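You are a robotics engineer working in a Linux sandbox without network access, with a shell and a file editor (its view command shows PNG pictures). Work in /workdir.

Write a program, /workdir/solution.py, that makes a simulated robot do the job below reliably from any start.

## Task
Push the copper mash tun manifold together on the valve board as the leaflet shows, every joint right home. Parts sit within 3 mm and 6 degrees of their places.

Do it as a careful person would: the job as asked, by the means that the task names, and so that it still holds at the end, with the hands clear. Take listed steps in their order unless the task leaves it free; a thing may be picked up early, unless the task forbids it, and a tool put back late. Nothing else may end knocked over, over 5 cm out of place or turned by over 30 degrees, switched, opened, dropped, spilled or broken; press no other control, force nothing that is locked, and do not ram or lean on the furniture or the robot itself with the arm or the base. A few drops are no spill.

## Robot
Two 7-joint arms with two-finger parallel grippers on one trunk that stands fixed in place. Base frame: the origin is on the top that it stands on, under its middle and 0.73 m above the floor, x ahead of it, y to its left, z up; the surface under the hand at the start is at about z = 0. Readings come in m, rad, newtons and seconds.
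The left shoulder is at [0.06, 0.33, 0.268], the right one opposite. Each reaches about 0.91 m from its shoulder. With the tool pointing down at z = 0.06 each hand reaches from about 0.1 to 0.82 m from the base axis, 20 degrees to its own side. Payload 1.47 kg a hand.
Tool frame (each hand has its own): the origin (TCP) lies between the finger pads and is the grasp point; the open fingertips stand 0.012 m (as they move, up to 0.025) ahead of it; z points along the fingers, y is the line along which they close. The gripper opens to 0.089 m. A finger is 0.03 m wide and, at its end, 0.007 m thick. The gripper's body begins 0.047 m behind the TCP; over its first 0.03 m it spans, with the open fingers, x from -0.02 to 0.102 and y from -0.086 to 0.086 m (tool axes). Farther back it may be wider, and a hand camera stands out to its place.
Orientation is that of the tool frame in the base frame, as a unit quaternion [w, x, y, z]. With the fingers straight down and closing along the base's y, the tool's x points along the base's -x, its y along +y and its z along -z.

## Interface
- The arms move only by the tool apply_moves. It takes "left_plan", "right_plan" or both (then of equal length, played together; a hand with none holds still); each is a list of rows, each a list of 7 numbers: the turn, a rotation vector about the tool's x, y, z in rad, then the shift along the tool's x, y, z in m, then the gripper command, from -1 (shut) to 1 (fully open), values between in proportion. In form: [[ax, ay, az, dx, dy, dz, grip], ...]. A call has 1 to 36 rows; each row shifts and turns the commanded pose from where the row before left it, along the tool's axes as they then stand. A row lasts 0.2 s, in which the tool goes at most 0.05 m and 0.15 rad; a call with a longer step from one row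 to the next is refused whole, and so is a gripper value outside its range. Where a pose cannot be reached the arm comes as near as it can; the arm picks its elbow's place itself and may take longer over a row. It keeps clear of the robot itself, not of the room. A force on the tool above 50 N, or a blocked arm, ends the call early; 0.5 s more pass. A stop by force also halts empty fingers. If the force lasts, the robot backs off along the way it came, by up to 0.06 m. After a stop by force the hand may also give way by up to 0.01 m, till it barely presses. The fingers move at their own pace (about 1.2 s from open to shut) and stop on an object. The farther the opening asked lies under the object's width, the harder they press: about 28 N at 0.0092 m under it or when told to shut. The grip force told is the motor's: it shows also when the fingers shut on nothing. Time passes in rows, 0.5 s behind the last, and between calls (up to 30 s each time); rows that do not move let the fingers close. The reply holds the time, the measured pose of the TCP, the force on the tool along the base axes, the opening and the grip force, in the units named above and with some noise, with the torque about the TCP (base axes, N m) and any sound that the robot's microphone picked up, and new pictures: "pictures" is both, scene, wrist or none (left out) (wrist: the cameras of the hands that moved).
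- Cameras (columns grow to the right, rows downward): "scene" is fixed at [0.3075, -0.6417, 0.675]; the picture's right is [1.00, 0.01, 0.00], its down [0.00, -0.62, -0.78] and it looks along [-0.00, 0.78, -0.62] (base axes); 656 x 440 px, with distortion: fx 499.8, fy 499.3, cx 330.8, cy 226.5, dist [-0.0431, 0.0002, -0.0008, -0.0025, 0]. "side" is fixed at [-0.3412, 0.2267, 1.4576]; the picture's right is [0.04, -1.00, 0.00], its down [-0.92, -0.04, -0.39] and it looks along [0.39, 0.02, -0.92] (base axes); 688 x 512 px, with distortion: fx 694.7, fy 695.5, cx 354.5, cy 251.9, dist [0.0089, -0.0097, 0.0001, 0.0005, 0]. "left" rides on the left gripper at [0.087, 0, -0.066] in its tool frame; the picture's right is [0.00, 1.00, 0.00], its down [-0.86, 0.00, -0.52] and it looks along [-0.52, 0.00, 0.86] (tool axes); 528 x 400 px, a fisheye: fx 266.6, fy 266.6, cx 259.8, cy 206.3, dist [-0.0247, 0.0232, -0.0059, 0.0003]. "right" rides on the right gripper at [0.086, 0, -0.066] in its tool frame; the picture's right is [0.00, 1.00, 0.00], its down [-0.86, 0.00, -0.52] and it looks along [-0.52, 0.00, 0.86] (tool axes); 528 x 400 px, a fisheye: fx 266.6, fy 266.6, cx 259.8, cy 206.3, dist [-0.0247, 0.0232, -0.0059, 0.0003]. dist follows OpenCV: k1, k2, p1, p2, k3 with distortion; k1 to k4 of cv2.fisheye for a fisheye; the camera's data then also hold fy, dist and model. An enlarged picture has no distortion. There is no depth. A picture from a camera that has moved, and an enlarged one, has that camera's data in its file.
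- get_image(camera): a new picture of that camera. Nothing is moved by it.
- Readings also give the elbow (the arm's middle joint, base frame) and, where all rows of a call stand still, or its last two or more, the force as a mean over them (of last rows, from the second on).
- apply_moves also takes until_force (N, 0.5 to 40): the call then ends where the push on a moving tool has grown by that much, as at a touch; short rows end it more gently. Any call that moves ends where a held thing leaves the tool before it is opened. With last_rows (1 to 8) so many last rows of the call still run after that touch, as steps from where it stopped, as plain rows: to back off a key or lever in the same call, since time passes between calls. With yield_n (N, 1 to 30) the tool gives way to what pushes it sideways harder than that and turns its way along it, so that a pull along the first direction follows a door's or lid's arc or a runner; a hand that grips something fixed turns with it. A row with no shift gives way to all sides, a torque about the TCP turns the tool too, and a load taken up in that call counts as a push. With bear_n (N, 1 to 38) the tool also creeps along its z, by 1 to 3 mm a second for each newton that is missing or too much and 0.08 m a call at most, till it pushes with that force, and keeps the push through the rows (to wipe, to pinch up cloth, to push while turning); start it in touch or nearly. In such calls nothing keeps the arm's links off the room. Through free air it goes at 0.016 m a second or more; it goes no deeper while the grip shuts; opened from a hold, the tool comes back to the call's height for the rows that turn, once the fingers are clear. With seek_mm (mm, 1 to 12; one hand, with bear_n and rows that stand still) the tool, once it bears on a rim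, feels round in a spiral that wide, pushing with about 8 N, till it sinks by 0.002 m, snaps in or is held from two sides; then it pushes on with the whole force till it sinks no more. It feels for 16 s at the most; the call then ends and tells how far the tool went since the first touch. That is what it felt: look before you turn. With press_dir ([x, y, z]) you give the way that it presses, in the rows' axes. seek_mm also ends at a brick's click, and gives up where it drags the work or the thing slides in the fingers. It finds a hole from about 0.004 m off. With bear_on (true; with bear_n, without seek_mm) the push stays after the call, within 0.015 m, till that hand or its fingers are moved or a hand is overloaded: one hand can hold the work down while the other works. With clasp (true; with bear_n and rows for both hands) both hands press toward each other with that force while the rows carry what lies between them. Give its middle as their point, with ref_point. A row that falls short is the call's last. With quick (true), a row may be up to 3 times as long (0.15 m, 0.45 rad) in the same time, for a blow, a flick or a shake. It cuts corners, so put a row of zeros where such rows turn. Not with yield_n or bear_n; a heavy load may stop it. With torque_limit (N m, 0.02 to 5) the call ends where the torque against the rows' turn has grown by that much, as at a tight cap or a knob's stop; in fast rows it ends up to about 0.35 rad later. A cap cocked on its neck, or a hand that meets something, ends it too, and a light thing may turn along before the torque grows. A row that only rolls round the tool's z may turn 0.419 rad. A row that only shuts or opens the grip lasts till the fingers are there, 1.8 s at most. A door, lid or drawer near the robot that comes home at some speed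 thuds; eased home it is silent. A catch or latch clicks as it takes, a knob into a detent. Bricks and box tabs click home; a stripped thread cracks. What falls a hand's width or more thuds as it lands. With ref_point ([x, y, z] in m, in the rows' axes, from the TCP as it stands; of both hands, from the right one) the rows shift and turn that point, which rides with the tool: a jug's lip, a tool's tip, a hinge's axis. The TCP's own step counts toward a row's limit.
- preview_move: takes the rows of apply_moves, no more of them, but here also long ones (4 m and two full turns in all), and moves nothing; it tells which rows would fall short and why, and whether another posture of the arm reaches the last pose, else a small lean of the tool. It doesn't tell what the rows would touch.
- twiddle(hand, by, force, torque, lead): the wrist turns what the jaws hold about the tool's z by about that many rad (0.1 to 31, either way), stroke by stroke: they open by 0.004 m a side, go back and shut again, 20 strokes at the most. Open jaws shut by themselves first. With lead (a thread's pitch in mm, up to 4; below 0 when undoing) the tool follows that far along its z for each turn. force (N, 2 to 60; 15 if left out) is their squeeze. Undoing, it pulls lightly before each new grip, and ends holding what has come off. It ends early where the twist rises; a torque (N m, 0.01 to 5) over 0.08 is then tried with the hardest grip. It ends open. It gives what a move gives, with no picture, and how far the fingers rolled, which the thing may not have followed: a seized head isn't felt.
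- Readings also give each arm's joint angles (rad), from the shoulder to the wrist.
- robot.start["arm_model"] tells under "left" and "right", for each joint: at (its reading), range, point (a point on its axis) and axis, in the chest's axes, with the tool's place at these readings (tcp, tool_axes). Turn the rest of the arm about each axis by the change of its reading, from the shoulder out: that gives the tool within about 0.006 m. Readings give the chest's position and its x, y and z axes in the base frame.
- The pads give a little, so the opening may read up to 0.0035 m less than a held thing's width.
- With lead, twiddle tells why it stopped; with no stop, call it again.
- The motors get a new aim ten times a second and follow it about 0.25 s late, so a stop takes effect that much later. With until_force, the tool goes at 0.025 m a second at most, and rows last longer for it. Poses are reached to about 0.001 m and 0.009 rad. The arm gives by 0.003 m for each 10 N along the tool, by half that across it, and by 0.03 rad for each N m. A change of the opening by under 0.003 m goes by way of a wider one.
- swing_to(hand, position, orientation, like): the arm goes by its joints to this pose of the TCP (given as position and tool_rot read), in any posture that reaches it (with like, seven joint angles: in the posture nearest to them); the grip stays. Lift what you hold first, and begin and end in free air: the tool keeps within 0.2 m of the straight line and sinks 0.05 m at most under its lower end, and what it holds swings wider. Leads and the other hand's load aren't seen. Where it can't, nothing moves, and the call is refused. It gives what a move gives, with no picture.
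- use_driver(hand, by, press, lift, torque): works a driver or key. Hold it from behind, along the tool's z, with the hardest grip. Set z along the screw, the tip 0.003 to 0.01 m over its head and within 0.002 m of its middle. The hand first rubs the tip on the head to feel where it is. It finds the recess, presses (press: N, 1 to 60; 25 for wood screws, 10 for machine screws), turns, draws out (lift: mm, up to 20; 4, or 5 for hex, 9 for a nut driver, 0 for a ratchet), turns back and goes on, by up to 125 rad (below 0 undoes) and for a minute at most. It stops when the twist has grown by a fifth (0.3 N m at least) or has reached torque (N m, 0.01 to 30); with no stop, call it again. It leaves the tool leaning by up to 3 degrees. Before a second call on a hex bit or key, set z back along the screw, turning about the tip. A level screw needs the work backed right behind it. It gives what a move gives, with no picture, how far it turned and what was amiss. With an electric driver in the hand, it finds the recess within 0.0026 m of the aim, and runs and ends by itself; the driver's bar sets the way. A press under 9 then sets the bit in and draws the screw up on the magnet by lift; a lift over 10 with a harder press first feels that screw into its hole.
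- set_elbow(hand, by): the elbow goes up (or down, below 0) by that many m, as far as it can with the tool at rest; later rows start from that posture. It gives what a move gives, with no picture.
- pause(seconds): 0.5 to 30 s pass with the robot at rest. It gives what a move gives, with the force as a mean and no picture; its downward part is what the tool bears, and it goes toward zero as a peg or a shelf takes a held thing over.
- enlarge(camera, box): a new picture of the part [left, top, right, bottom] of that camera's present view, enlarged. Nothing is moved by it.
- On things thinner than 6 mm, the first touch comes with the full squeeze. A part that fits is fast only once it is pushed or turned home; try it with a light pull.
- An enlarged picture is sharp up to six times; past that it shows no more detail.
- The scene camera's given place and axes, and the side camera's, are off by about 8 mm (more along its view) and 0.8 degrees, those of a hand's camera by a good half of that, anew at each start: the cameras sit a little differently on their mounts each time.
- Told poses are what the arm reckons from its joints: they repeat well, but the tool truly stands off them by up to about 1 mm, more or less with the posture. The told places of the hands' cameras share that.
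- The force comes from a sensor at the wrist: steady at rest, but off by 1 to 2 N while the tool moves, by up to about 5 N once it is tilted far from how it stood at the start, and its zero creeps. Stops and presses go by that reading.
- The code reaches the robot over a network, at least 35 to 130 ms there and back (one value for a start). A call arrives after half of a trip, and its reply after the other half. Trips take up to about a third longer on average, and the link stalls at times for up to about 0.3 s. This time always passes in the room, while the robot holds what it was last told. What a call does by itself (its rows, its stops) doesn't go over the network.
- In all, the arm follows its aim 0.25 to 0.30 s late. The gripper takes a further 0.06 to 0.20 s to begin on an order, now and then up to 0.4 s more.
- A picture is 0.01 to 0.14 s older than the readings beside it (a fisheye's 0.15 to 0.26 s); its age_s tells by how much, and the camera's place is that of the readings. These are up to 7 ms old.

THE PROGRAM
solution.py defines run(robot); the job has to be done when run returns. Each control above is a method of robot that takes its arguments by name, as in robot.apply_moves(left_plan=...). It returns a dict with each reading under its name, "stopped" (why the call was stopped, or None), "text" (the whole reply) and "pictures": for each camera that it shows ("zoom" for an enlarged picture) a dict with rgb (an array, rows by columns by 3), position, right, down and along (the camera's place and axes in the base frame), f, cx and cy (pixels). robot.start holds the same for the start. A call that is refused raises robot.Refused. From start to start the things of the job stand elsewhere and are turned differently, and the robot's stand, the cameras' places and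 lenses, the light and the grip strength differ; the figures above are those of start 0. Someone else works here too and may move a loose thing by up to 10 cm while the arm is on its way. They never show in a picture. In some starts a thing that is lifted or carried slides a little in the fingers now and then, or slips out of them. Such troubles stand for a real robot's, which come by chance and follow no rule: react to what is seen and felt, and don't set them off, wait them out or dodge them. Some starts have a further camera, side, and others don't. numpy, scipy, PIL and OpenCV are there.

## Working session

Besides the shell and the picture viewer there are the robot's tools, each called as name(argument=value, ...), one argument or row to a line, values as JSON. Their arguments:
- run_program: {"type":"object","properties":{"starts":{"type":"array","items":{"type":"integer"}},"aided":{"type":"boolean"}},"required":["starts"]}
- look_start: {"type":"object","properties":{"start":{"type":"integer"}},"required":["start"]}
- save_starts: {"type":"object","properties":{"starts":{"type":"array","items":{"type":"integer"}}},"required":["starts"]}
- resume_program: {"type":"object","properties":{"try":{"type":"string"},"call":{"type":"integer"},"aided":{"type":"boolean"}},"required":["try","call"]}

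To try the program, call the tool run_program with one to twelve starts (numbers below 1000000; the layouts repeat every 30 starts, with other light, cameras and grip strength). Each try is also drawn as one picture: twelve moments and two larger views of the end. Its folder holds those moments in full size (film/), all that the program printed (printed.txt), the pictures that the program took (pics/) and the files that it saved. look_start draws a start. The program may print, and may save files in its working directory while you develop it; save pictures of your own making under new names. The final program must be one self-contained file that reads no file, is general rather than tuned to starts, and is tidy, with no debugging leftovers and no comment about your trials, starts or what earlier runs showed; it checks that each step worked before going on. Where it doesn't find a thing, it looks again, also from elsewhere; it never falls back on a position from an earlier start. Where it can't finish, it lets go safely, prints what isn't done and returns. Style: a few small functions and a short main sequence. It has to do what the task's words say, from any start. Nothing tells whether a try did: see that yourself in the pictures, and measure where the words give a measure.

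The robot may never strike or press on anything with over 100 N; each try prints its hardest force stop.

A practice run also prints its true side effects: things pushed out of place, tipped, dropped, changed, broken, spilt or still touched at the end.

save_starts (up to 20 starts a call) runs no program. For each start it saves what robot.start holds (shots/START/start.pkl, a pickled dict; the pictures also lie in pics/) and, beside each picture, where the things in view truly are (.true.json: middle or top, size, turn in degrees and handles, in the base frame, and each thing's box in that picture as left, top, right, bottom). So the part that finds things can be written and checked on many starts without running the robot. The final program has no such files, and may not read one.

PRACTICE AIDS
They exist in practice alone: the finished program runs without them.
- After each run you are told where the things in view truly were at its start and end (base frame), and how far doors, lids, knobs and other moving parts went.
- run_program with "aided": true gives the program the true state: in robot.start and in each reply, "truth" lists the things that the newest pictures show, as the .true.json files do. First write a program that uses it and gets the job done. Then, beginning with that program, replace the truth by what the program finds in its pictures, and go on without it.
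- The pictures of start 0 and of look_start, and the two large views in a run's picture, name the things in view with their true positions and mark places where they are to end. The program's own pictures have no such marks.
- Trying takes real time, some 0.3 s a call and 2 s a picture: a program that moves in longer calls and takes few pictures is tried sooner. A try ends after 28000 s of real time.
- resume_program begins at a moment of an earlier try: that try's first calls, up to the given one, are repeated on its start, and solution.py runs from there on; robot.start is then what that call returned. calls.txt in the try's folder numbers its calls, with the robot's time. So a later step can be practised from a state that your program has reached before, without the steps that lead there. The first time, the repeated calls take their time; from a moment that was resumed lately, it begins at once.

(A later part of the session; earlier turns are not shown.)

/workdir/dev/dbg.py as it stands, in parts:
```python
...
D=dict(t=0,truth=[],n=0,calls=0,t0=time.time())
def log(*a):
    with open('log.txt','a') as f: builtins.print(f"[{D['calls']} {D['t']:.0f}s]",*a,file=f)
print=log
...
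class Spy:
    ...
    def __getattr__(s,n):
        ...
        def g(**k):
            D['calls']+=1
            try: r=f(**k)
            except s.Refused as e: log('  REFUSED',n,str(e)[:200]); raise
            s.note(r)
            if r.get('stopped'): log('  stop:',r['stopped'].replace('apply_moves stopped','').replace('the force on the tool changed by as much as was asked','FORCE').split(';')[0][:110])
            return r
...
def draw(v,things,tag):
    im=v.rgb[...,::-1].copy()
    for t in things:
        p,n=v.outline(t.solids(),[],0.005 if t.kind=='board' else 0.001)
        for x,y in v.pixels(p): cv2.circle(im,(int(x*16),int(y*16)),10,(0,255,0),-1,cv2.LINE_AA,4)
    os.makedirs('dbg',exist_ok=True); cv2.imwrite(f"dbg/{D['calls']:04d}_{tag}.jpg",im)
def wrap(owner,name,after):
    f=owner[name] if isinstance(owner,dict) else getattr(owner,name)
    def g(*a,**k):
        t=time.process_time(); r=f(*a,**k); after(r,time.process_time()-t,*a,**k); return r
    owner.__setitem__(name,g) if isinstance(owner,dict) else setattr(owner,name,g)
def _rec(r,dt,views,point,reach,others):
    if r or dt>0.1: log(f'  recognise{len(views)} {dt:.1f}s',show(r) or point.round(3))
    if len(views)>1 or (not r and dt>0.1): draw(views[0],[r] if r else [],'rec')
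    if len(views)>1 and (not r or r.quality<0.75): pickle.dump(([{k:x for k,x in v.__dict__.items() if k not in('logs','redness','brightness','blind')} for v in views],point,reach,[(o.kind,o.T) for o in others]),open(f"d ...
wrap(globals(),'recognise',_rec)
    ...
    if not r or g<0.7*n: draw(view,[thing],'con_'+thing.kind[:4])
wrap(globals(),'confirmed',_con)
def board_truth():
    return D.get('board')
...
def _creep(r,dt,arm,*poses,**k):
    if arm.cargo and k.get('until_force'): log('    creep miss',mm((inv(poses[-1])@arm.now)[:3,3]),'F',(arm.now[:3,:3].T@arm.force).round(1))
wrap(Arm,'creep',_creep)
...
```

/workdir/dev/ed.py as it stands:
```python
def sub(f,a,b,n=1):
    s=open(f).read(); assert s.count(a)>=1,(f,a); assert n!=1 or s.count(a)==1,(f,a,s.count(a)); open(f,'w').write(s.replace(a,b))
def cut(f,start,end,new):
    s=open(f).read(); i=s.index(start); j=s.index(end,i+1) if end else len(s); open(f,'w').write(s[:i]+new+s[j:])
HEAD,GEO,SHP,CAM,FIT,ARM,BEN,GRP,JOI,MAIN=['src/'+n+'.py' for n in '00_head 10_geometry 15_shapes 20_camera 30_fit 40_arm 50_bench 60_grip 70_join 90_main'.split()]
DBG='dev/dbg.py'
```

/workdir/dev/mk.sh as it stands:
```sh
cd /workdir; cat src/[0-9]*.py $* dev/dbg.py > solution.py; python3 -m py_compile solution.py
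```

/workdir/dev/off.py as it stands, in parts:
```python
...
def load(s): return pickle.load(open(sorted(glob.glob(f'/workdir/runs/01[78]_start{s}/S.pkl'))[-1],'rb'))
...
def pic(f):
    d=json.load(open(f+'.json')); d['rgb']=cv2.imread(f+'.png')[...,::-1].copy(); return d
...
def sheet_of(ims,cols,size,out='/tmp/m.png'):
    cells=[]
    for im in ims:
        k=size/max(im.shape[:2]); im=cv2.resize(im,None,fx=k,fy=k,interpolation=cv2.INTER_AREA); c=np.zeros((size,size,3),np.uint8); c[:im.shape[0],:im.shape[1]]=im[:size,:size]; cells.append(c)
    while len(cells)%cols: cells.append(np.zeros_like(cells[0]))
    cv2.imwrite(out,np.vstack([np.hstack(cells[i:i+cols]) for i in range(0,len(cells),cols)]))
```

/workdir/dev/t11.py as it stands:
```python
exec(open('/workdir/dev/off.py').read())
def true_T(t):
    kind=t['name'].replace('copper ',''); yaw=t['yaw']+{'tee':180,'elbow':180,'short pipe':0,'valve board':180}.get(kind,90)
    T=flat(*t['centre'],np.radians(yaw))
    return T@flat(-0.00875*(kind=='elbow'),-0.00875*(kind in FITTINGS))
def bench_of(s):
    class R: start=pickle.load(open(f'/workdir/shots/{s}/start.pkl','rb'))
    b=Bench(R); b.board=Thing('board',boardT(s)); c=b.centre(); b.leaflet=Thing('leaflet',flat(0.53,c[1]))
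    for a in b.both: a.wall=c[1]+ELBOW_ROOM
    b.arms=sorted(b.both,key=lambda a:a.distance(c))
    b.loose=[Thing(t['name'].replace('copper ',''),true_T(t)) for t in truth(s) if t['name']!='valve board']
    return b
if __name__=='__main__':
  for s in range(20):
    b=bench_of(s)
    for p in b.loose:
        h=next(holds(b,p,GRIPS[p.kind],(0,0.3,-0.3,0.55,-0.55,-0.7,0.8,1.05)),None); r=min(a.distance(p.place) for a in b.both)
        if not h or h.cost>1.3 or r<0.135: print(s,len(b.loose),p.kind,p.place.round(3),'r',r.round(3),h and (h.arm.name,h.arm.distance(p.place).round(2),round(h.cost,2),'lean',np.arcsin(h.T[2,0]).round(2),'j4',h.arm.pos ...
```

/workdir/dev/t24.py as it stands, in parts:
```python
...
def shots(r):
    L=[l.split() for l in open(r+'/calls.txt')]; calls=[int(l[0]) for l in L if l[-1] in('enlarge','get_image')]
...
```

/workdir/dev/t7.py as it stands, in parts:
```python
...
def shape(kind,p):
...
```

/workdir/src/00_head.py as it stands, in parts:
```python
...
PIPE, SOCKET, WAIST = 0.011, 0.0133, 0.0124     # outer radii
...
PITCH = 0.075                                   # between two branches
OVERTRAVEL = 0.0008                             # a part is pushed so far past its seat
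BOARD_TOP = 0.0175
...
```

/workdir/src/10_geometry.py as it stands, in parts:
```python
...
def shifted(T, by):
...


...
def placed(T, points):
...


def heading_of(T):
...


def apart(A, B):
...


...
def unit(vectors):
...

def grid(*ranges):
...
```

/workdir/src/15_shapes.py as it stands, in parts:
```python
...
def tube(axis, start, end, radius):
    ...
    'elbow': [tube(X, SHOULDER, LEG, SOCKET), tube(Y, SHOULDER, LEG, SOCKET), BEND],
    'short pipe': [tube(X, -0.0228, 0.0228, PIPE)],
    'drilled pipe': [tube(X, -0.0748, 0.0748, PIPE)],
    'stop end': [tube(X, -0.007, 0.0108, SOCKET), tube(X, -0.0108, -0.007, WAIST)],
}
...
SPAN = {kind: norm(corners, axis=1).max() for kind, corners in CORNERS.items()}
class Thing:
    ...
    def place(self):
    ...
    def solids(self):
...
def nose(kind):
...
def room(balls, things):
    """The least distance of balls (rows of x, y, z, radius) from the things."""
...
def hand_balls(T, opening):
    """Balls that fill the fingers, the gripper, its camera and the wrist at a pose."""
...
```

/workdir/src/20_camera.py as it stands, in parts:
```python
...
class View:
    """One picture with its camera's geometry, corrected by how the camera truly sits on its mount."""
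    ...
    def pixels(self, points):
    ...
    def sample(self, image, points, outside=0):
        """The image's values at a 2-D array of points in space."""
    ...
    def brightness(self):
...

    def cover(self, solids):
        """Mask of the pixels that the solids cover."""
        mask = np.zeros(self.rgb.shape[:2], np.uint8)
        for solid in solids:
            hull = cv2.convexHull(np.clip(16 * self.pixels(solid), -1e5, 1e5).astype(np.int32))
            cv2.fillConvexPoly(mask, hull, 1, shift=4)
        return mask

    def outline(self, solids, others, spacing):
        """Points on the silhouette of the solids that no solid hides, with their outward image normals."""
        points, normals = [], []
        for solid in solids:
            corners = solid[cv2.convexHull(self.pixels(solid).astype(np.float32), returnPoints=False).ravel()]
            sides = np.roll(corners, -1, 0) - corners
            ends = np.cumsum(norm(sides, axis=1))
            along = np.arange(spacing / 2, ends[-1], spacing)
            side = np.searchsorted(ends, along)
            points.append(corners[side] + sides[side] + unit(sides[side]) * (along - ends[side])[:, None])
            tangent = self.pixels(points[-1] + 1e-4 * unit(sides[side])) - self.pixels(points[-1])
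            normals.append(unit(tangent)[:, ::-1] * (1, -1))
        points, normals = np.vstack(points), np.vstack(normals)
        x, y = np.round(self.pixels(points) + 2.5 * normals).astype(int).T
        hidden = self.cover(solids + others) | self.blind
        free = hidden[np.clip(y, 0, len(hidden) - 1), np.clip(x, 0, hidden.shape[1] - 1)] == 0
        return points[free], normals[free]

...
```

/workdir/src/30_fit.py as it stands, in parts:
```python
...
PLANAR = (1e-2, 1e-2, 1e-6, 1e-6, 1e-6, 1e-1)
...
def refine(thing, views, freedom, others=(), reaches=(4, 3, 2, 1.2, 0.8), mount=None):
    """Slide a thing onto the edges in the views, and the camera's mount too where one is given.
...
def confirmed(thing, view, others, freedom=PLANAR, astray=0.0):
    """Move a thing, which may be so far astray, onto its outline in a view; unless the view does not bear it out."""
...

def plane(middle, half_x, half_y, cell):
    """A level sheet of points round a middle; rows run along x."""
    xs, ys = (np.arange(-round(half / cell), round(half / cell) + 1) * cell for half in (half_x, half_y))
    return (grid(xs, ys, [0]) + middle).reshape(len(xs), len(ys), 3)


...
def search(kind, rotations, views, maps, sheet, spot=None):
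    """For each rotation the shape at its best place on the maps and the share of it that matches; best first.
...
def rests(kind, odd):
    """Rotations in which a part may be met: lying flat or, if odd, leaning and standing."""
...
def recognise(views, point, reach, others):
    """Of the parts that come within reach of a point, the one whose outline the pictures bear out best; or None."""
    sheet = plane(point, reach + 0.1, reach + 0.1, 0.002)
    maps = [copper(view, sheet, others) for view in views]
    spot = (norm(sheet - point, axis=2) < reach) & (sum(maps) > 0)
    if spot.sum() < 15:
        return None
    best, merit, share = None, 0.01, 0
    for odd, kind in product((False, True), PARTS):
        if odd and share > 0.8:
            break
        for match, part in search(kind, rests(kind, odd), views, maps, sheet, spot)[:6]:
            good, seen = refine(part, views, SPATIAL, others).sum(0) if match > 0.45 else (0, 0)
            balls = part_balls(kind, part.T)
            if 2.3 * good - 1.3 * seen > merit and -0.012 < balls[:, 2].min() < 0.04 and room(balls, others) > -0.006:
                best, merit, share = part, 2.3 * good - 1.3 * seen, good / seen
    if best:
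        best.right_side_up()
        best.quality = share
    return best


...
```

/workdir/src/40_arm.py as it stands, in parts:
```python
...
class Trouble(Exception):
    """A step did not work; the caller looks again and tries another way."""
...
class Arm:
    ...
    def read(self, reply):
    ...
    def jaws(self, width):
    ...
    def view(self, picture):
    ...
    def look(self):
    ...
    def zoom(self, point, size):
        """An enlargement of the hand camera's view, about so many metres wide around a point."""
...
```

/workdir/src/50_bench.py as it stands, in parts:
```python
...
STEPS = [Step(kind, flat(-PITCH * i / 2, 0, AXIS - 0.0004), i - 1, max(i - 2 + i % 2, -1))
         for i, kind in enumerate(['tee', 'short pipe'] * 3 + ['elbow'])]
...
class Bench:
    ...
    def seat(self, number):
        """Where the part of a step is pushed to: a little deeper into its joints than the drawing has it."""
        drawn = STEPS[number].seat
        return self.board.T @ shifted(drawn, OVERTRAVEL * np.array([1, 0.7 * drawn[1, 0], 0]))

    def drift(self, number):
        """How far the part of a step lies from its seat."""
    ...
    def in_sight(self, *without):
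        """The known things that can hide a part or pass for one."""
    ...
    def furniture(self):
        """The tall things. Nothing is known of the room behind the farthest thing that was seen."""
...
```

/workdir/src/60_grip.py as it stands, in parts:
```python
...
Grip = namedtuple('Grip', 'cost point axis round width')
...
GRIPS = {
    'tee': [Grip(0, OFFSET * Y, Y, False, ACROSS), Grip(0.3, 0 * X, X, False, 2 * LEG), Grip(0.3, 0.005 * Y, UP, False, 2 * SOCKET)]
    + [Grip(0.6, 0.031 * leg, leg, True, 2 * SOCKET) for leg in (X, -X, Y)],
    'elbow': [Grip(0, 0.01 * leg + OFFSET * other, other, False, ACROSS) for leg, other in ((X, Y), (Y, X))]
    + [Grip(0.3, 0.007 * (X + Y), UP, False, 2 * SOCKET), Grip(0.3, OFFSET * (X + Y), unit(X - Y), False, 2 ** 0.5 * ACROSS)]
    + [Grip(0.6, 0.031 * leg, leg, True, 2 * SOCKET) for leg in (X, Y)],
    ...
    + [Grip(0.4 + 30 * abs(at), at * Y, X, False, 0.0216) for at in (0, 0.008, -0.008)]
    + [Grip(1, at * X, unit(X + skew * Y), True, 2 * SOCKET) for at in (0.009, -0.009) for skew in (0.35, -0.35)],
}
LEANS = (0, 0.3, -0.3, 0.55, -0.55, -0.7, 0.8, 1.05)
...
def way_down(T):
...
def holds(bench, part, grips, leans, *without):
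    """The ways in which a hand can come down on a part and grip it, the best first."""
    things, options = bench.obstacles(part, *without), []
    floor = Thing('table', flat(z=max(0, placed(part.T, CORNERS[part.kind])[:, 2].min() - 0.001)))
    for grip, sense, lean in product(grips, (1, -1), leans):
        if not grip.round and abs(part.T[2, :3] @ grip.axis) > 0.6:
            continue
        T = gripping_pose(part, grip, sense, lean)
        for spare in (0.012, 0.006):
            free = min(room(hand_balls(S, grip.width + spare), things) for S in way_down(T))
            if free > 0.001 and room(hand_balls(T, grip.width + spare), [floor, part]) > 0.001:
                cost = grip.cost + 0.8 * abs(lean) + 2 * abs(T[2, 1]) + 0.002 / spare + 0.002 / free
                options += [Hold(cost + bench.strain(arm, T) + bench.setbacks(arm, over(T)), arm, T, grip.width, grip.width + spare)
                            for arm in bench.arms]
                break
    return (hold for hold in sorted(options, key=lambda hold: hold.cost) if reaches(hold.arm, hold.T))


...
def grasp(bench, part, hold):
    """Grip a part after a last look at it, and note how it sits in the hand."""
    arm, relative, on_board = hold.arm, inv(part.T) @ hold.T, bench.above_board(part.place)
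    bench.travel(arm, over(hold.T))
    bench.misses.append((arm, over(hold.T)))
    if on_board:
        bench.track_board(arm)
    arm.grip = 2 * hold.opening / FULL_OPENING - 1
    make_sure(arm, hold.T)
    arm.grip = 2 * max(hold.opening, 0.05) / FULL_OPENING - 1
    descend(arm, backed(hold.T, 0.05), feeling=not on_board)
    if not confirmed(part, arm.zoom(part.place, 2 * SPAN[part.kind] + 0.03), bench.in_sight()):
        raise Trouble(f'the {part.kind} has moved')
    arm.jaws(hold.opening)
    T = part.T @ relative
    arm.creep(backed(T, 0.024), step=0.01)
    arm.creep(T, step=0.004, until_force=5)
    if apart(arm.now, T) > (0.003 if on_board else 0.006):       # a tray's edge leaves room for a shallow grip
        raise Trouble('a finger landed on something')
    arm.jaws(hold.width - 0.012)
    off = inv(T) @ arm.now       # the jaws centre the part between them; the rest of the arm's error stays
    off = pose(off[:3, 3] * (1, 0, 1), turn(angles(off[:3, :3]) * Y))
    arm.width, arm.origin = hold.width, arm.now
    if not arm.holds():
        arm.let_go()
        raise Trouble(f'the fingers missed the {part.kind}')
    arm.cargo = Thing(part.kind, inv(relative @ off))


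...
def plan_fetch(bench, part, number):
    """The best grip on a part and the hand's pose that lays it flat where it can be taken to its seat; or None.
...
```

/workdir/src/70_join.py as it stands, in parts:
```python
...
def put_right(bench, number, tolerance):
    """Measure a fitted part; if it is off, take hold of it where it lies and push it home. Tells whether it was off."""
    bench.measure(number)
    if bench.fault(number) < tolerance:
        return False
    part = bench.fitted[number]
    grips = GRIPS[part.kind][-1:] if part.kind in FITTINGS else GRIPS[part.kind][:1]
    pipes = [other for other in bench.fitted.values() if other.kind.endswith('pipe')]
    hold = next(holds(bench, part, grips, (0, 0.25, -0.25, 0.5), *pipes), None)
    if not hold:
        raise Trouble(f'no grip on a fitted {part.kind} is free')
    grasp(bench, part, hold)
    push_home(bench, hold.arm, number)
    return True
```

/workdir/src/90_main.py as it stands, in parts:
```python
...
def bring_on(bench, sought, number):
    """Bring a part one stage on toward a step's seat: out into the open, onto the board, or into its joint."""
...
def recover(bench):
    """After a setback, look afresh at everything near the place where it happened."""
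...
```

```bash
cd /workdir && cp -r src src_bak4 && python3 - <<'E'
exec(open('dev/ed.py').read())
sub(HEAD,"OVERTRAVEL = 0.0008                             # a part is pushed so far past its seat","OVERTRAVEL = 0.0005                             # a part is pushed so far past its drawn place")
sub(SHP,"[tube(X, -0.0228, 0.0228, PIPE)]","[tube(X, -0.0224, 0.0224, PIPE)]")
sub(SHP,"[tube(X, -0.0748, 0.0748, PIPE)]","[tube(X, -0.0742, 0.0742, PIPE)]")
sub(SHP,"[tube(X, -0.007, 0.0108, SOCKET), tube(X, -0.0108, -0.007, WAIST)]","[tube(X, -0.007, 0.0103, 0.0132), tube(X, -0.0103, -0.007, 0.0122)]")
sub(CAM,'''    def cover(self, solids):
        """Mask of the pixels that the solids cover."""
        mask = np.zeros(self.rgb.shape[:2], np.uint8)
        for solid in solids:
            hull = cv2.convexHull(np.clip(16 * self.pixels(solid), -1e5, 1e5).astype(np.int32))''',
'''    def ahead(self, solids):
        """The solids, cut off where they reach behind a camera that is no fisheye."""
        for solid in solids:
            depth = (solid - self.eye) @ self.axes[:, 2] - 0.02
            front = (depth > 0) | (self.bend is not None)
            share = depth[front, None] / (depth[front, None] - depth[~front])
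            cuts = solid[front, None] + share[..., None] * (solid[~front] - solid[front, None])
            if front.any():
                yield np.vstack([solid[front], *cuts]) if cuts.size else solid

    def cover(self, solids):
        """Mask of the pixels that the solids cover."""
        mask = np.zeros(self.rgb.shape[:2], np.uint8)
        for solid in self.ahead(solids):
            hull = cv2.convexHull(np.clip(16 * self.pixels(solid), -1e6, 1e6).astype(np.int32))''')
sub(CAM,'''        points, normals = [], []
        for solid in solids:''','''        points, normals = [np.zeros((0, 3))], [np.zeros((0, 2))]
        for solid in self.ahead(solids):''')
sub(FIT,"search(kind, rests(kind, odd), views, maps, sheet, spot)[:6]:","search(kind, rests(kind, odd), views, maps, sheet, spot)[:24 if kind == 'stop end' else 6]:")
sub(FIT,'''def plane(middle''','''def wrong_way_round(cap, view):
    """Whether the end that a stop end turns to the camera belies its pose: the mouth is dark, the closed end bright."""
    facing = unit(view.eye - cap.place) @ cap.T[:3, 0]
    end = placed(cap.T, grid([np.sign(facing) * nose(cap.kind)], (-0.004, 0, 0.004), (-0.004, 0, 0.004)))
    light = np.median(view.sample(view.brightness, end[None])) / np.percentile(view.brightness[view.cover(cap.solids()) > 0], 85)
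    return (facing > 0.5 and light > 0.5) or (facing < -0.5 and light < 0.33)


def plane(middle''')
sub(GRP,'''    if not confirmed(part, arm.zoom(part.place, 2 * SPAN[part.kind] + 0.03), bench.in_sight()):
        raise Trouble(f'the {part.kind} has moved')
''','''    view = arm.zoom(part.place, 2 * SPAN[part.kind] + 0.03)
    if not confirmed(part, view, bench.in_sight()) or (part.kind == 'stop end' and wrong_way_round(part, view)):
        raise Trouble(f'the {part.kind} does not lie as it seemed to')
''')
sub(GRP,'''        for spare in (0.012, 0.006):
            free = min(room(hand_balls(S, grip.width + spare), things) for S in way_down(T))
            if free > 0.001 and''','''        for spare, least in ((0.012, 0.005), (0.006, 0.001)):
            free = min(room(hand_balls(S, grip.width + spare), things) for S in way_down(T))
            if free > least and''')
sub(BEN,'''        """Where the part of a step is pushed to: a little deeper into its joints than the drawing has it."""
        drawn = STEPS[number].seat
        return self.board.T @ shifted(drawn, OVERTRAVEL * np.array([1, 0.7 * drawn[1, 0], 0]))''',
'''        """Where the part of a step is pushed to: a little deeper into its joints than the drawing has it."""
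        drawn = STEPS[number].seat
        return self.board.T @ shifted(drawn, OVERTRAVEL * (X + (-Y if drawn[1, 3] else Y)))''')
sub(JOI,'''    part = bench.fitted[number]
    grips =''','''    while (anchor := STEPS[number].anchor) >= 0 and bench.drift(anchor) @ bench.seat(number)[:3, 0] > 0.001:
        number = anchor         # it has given way and taken the part along
    part = bench.fitted[number]
    grips =''')
sub(DBG,"            if r.get('stopped'): log(","            if 'short' in r['text'][:400] : log('  text',n,r['text'][:400].split(chr(10))[0])\n            if r.get('stopped'): log(")
sub(DBG,"    if arm.cargo and k.get('until_force'): log(","    if k.get('until_force') and (arm.cargo or apart(poses[-1],arm.now)>0.002): log(")
sub(DBG,"wrap(globals(),'confirmed',_con)","wrap(globals(),'confirmed',_con)\nwrap(globals(),'wrong_way_round',lambda r,dt,c,v:r and (log('  WRONG WAY'),draw(v,[c],'way')))")
E
cat > dev/t29.py <<'E'
exec(open('/workdir/dev/t24.py').read().split("if __name__")[0])
for f in sorted(glob.glob('runs/030*/dbg/*_rec.pkl')):
    V,point,reach,others=pickle.load(open(f,'rb')); views=[]
    for d in V: v=View.__new__(View); v.__dict__.update(d); views.append(v)
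    t=time.time(); r=recognise(views,point,reach,[Thing(*o) for o in others])
    if r or time.time()-t>0.5: print(f[5:],f'{time.time()-t:.1f}s',r and (r.kind,r.place,round(np.degrees(heading_of(r.T))),round(r.quality,2)))
r='runs/030_start0'; S=shots(r); ck=pickle.load(open(r+'/ck/913.pkl','rb')); ims=[]
for c in (939,2256):
    v=View(pic(S[c]),ck['arms']['left']['mount']); h=Thing(*ck['fitted'][7 if c<1000 else 8]); T=h.T
    print(confirmed(h,v,[],astray=0.006),(inv(T)@h.T)[:3,3],refine(h,[v],PLANAR,reaches=(0.8,))); ims.append(draw(v,[h]))
sheet_of(ims,2,500)
E
python3 dev/t29.py
```

```text
030_start0/dbg/0764_rec.pkl 4.7s None
030_start9/dbg/0398_rec.pkl 4.0s None
030_start9/dbg/0596_rec.pkl 4.7s None
030_start9/dbg/0750_rec.pkl 4.6s None
030_start9/dbg/0790_rec.pkl 4.4s None
030_start9/dbg/0878_rec.pkl 4.4s None
True [ 0.0003 -0.0001 -0.    ] [[0.118  0.1704]]
True [ 0.0006  0.0005 -0.    ] [[0.1228 0.168 ]]
```

View /tmp/m.png

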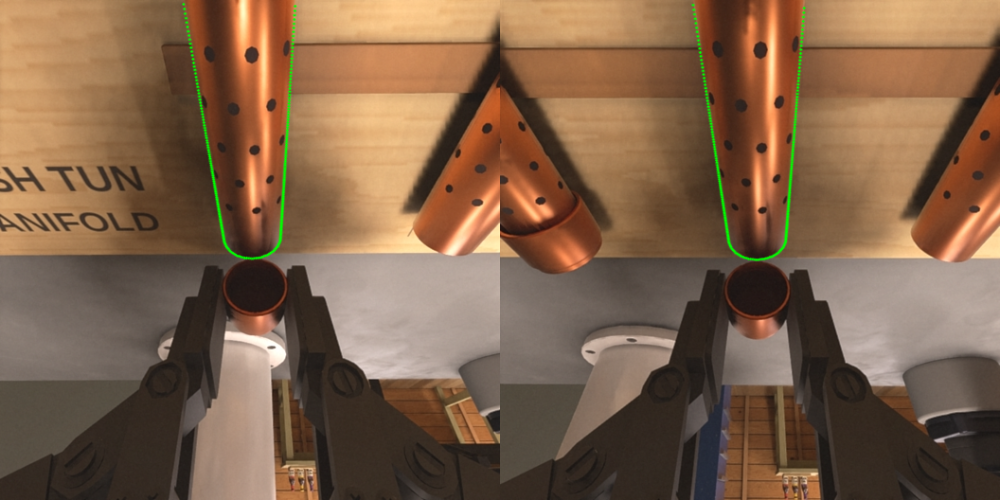

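```bash
cd /workdir && cat > dev/t29.py <<'E'
exec(open('/workdir/dev/t24.py').read().split("if __name__")[0])
for r in sys.argv[1:]:
    S=shots(r); cks=sorted(int(f.split('/')[-1][:-4]) for f in glob.glob(r+'/ck/*.pkl'))
    for l in open(r+'/log.txt'):
        m=re.match(r'\[(\d+) .*recognise2 .*s stop end \[(.*?)\] yaw (\S+) tilt (\S+) q .* err \[(.*?)\] dyaw (\S+)',l)
        if not m or abs(float(m[6]))<5: continue
        c=int(m[1]); p=np.array(m[2].split(),float); ks=sorted(S); i=int(np.argmin(abs(np.array(ks)-c)))
        ck=pickle.load(open(f'{r}/ck/{max(k for k in cks if k<c)}.pkl','rb'))
        views=[View(pic(S[k]),ck['arms']['left']['mount']) for k in ks[i-1:i+1]]
        t=time.time(); q=recognise(views,p,0.023,[Thing(*o) for o in ck['fitted'].values()])
        print(c,'true yaw',round(float(m[3])-float(m[6])),f'{time.time()-t:.1f}s',q and (q.kind,q.place,round(np.degrees(heading_of(q.T))),round(q.quality,2)))
E
python3 dev/t29.py runs/030_start0 runs/030_start9
cat > dev/e18.py <<'E'

def assemble(bench):
    for k in range(5):
        cap=min(bench.loose,key=lambda p:norm(p.place[:2]-(0.059,0.254)))
        if norm(cap.place[:2]-(0.059,0.254))>0.1: break
        try: bring_on(bench,cap,11)
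        except Trouble as t:
            print('TROUBLE',t,bench.busy.now[:3,3],bench.busy.joints.round(2)); bench.busy.robot.get_image(camera='scene'); bench.busy.look()
            recover(bench)
    raise Trouble('experiment over')
E
sh dev/mk.sh dev/e18.py
```

```text
1219 true yaw -4 0.6s ('stop end', array([0.2743, 0.347 , 0.0303]), -5, np.float64(0.93))
1536 true yaw 0 0.6s ('stop end', array([0.31  , 0.3794, 0.0312]), 1, np.float64(0.91))
1595 true yaw -6 0.6s ('stop end', array([0.2758, 0.3467, 0.0312]), -6, np.float64(0.91))
1096 true yaw 0 0.7s ('stop end', array([0.2624, 0.1552, 0.0298]), 1, np.float64(0.88))
1155 true yaw 0 0.7s ('stop end', array([0.2621, 0.1543, 0.0305]), 1, np.float64(0.9))
```

run_program(
  starts=[9],
  aided=true,
)

```text
start 9: the program ran to its end; ended at 332 s after 179 calls; force stops 0; side effects: none; picture: runs/031_start9/film.png
truly, at the start (base frame, m): valve board middle [0.337, 0.054, 0.028], turned -90.0 degrees; drilled pipe middle [0.425, 0.552, 0.011], turned 63.0 degrees; stop end middle [0.308, 0.337, 0.023], turned -94.0 degrees; drilled pipe middle [0.388, 0.405, 0.02], turned -90.0 degrees; stop end middle [0.059, 0.254, 0.014], turned 166.0 degrees; drilled pipe middle [0.114, 0.514, 0.011], turned 26.0 degrees; stop end middle [0.357, 0.461, 0.023], turned 70.0 degrees; drilled pipe middle [0.457, 0.355, 0.02], turned 97.0 degrees; stop end middle [0.067, 0.086, 0.014], turned -46.0 degrees; copper tee middle [0.351, -0.367, 0.023], turned -142.0 degrees; short pipe middle [0.129, 0.017, 0.011], turned 64.0 degrees; copper tee middle [0.241, -0.397, 0.014], turned 0.0 degrees; short pipe middle [0.453, -0.182, 0.02], turned 90.0 degrees; copper tee middle [0.514, -0.277, 0.014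], turned 76.0 degrees; short pipe middle [0.079, -0.121, 0.011], turned 27.0 degrees; copper elbow middle [0.316, -0.193, 0.023], turned -41.0 degrees
truly, at the end (base frame, m): valve board middle [0.337, 0.054, 0.028], turned -90.0 degrees; drilled pipe middle [0.425, 0.552, 0.011], turned 63.0 degrees; stop end middle [0.308, 0.337, 0.023], turned -94.0 degrees; drilled pipe middle [0.388, 0.405, 0.02], turned -90.0 degrees; stop end middle [0.059, 0.254, 0.014], turned 166.0 degrees; drilled pipe middle [0.114, 0.514, 0.011], turned 26.0 degrees; stop end middle [0.357, 0.461, 0.023], turned 70.0 degrees; drilled pipe middle [0.457, 0.355, 0.02], turned 97.0 degrees; stop end middle [0.067, 0.086, 0.014], turned -46.0 degrees; copper tee middle [0.351, -0.367, 0.023], turned -142.0 degrees; short pipe middle [0.129, 0.017, 0.011], turned 64.0 degrees; copper tee middle [0.241, -0.397, 0.014], turned 0.0 degrees; short pipe middle [0.453, -0.182, 0.02], turned 90.0 degrees; copper tee middle [0.514, -0.277, 0.014], turned 76.0 degrees; short pipe middle [0.079, -0.121, 0.011], turned 27.0 degrees; copper elbow middle [0.316, -0.193, 0.023], turned -41.0 degrees
```

```bash
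cd /workdir && awk -F'[][ ]' '$2>=99' runs/031_start9/log.txt | grep -v recognise1 | cut -c1-330
```

```text
[100 133s] PREPARED ['left', 'right'] 15 mill [ 0.02  -0.591  0.029]
[101 133s]   REFUSED swing_to it found no way there; nothing moved
[103 140s]   REFUSED swing_to it found no way there; nothing moved
[110 150s]   recognise2 0.8s stop end [0.0586 0.254  0.0138] yaw -104 tilt 0.9 q 0.94 | stop end err [-0.4  0.  -0.2] dyaw -0.3 ttilt 0
[110 150s]   plan 1.4s None
[114 168s]   text preview_move right hand would fall short: row 1, 2, 3 (row 1: the arm would meet the other arm; short by 0.042 m and 0.0 rad; another posture of the arm reaches the last pose)
[114 168s] TROUBLE the right arm would meet the robot itself [0.0811 0.2032 0.1553] [1.33 0.15 0.05 2.22 1.08 0.66 1.28]
[128 184s]   recognise2 0.8s stop end [0.0589 0.2534 0.0143] yaw -105 tilt 1.1 q 0.92 | stop end err [-0.1 -0.6  0.3] dyaw -0.6 ttilt 0
[128 184s]   plan 1.5s None
[129 203s] TROUBLE the right hand cannot get there [ 0.4205 -0.3292  0.7396] [ 0.   -0.79  0.    1.9   0.    0.73  0.  ]
[145 223s]   recognise2 0.8s stop end [0.0584 0.2548 0.0133] yaw -103 tilt 1.0 q 0.92 | stop end err [-0.6  0.8 -0.7] dyaw 0.5 ttilt 0
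[145 223s]   plan 1.6s None
[145 223s] TROUBLE no grip on the stop end is free [0.0501 0.1483 0.1552] [ 1.24 -0.47  0.15  2.7   0.23  1.45  0.21]
[158 260s]   recognise2 0.9s stop end [0.0587 0.2539 0.0139] yaw -104 tilt 0.3 q 0.93 | stop end err [-0.3 -0.1 -0.1] dyaw -0.2 ttilt 0
[158 260s]   plan 1.5s None
[158 260s] TROUBLE no grip on the stop end is free [0.0509 0.147  0.1547] [ 1.24 -0.46  0.15  2.69  0.22  1.44  0.22]
[171 299s]   recognise2 0.7s stop end [0.0586 0.2543 0.0137] yaw -104 tilt 1.0 q 0.94 | stop end err [-0.4  0.3 -0.3] dyaw -0.2 ttilt 0
[171 299s]   plan 1.3s None
[171 299s] TROUBLE no grip on the stop end is free [0.0511 0.1468 0.1547] [ 1.24 -0.46  0.14  2.69  0.22  1.44  0.22]
[178 328s] Not done: experiment over. 0 of 15 parts are fitted.
[179 332s] END real 336 cpu 135
```

```bash
cd /workdir && python3 - <<'E'
exec(open('dev/ed.py').read())
sub(GRP,"""    + [Grip(1, at * X, unit(X + skew * Y), True, 2 * SOCKET) for at in (0.009, -0.009) for skew in (0.35, -0.35)],
""","""    + [Grip(0.8 + abs(skew), at * X, unit(X + skew * Y), True, 2 * SOCKET) for at in (0.012, -0.012) for skew in (0, 0.3, -0.3)],
""")
sub(GRP,"""    view = arm.zoom(part.place, 2 * SPAN[part.kind] + 0.03)
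""","""    view, expected = arm.zoom(part.place, 2 * SPAN[part.kind] + 0.03), part.place
""")
sub(GRP,"""    arm.jaws(hold.opening)
    T = part.T @ relative
""","""    if not on_board:            # its height is uncertain, and one view tells nothing along the line of sight
        sight = unit(expected - view.eye)
        part.T = shifted(part.T, (expected - part.place) @ sight * sight)
    arm.jaws(hold.opening)
    T = part.T @ relative
""")
E
cat > dev/t21.py <<'E'
exec(open('/workdir/dev/t11.py').read().split("if __name__")[0])
b=bench_of(9); p=min(b.loose,key=lambda p:norm(p.place[:2]-(0.059,0.254))); rng=np.random.default_rng(0); T=p.T
for k in range(6):
    p.T=shifted(T,rng.normal(0,0.0007,3)*(k>0))
    print([(h.arm.name,round(h.cost,2),h.T[:3,2].round(2),h.opening.__round__(3),placed(inv(p.T),h.T[:3,3]).round(3),round(room(hand_balls(h.T,h.opening),b.furniture())*1e3,1)) for h in islice(holds(b,p,GRIPS[p.kind],LEANS),3)], bool(plan_fetch(b,p,11)))
E
python3 dev/t21.py | sed 's/np.float64//g;s/array//g'
```

```text
[('left', (2.32), ([-0.03,  0.64, -0.76]), 0.039, ([0.018, 0.002, 0.02 ]), (6.1))] True
[('left', (2.3), ([-0.03,  0.64, -0.76]), 0.039, ([0.018, 0.002, 0.02 ]), (6.4))] True
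[('left', (2.37), ([-0.03,  0.64, -0.76]), 0.039, ([0.018, 0.002, 0.02 ]), (5.4))] True
[('left', (2.3), ([-0.03,  0.64, -0.76]), 0.039, ([0.018, 0.002, 0.02 ]), (6.5))] True
[('left', (2.35), ([-0.03,  0.64, -0.76]), 0.039, ([0.018, 0.002, 0.02 ]), (6.2))] True
[('left', (2.3), ([-0.03,  0.64, -0.76]), 0.039, ([0.018, 0.002, 0.02 ]), (6.4))] True
```

```bash
cd /workdir && sh dev/mk.sh dev/e18.py
```

```text
(no output)
```

run_program(
  starts=[9],
  aided=true,
)

```text
start 9: the program ran to its end; ended at 188 s after 129 calls; force stops 0; side effects: none; picture: runs/032_start9/film.png
truly, at the start (base frame, m): valve board middle [0.337, 0.054, 0.028], turned -90.0 degrees; drilled pipe middle [0.425, 0.552, 0.011], turned 63.0 degrees; stop end middle [0.308, 0.337, 0.023], turned -94.0 degrees; drilled pipe middle [0.388, 0.405, 0.02], turned -90.0 degrees; stop end middle [0.059, 0.254, 0.014], turned 166.0 degrees; drilled pipe middle [0.114, 0.514, 0.011], turned 26.0 degrees; stop end middle [0.357, 0.461, 0.023], turned 70.0 degrees; drilled pipe middle [0.457, 0.355, 0.02], turned 97.0 degrees; stop end middle [0.067, 0.086, 0.014], turned -46.0 degrees; copper tee middle [0.351, -0.367, 0.023], turned -142.0 degrees; short pipe middle [0.129, 0.017, 0.011], turned 64.0 degrees; copper tee middle [0.241, -0.397, 0.014], turned 0.0 degrees; short pipe middle [0.453, -0.182, 0.02], turned 90.0 degrees; copper tee middle [0.514, -0.277, 0.014], turned 76.0 degrees; short pipe middle [0.079, -0.121, 0.011], turned 27.0 degrees; copper elbow middle [0.316, -0.193, 0.023], turned -41.0 degrees
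truly, at the end (base frame, m): valve board middle [0.337, 0.054, 0.028], turned -90.0 degrees; drilled pipe middle [0.425, 0.552, 0.011], turned 63.0 degrees; stop end middle [0.308, 0.337, 0.023], turned -94.0 degrees; drilled pipe middle [0.388, 0.405, 0.02], turned -90.0 degrees; stop end middle [0.258, 0.153, 0.031], turned -166.0 degrees; drilled pipe middle [0.114, 0.514, 0.011], turned 26.0 degrees; stop end middle [0.357, 0.461, 0.023], turned 70.0 degrees; drilled pipe middle [0.457, 0.355, 0.02], turned 97.0 degrees; stop end middle [0.067, 0.086, 0.014], turned -46.0 degrees; copper tee middle [0.351, -0.367, 0.023], turned -142.0 degrees; short pipe middle [0.129, 0.017, 0.011], turned 64.0 degrees; copper tee middle [0.241, -0.397, 0.014], turned 0.0 degrees; short pipe middle [0.453, -0.182, 0.02], turned 90.0 degrees; copper tee middle [0.514, -0.277, 0.014], turned 76.0 degrees; short pipe middle [0.079, -0.121, 0.011], turned 27.0 degrees; copper elbow middle [0.316, -0.193, 0.023], turned -41.0 degrees
```

```bash
cd /workdir && awk -F'[][ ]' '$2>=99' runs/032_start9/log.txt | grep -v recognise1 | cut -c1-330
```

```text
[100 138s] PREPARED ['left', 'right'] 15 mill [ 0.02  -0.591  0.029]
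[101 138s]   REFUSED swing_to it found no way there; nothing moved
[103 145s]   REFUSED swing_to it found no way there; nothing moved
[110 156s]   recognise2 0.8s stop end [0.0588 0.2539 0.014 ] yaw -104 tilt 0.8 q 0.93 | stop end err [-0.2 -0.1 -0. ] dyaw -0.3 ttilt 0
[110 156s]   plan 1.9s left cost 2.31 w 0.027 z [-0.03  0.64 -0.76] lay z [-0.19  0.61 -0.77]
[115 165s]   confirmed True stop end 117/134 0.0s | stop end err [ 0.4  0.3 -0. ] dyaw -0.4 ttilt 0
[125 180s]   carried 0.0s 
[126 183s]   stop: stopped in row 11 (left hand): FORCE
[128 185s] FETCHED stop end [0.0431 0.1546 0.0132]
[128 185s] Not done: experiment over. 0 of 15 parts are fitted.
[129 188s] END real 155 cpu 30
```

```bash
cd /workdir && python3 - <<'E'
exec(open('dev/ed.py').read())
sub(DBG,"            D['calls']+=1\n","            D['calls']+=1\n            if D['calls']>globals().get('MAXCALLS',1900): raise RuntimeError('too many calls')\n")
sub(DBG,"""open(f"dbg/{D['calls']:04d}_rec.pkl",'wb')""","""open(f"dbg/{D['calls']:04d}_rec{'' if r else '0'}.pkl",'wb')""")
sub(DBG,"    if len(views)>1 and (not r or r.quality<0.75)","    if len(views)>1 and (r.quality<0.78 if r else dt>1)")
sub(DBG,"    if len(views)>1 or (not r and dt>0.1): draw(views[0],[r] if r else [],'rec')","    if (len(views)>1 and r) or (not r and dt>0.3): draw(views[0],[r] if r else [],'rec' if r else 'rec0')")
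E
sh dev/mk.sh; df -h /workdir | tail -1; du -sh runs
```

```text
/dev/vda        252G  4.8G   77G   6% /
3.2G	runs
```

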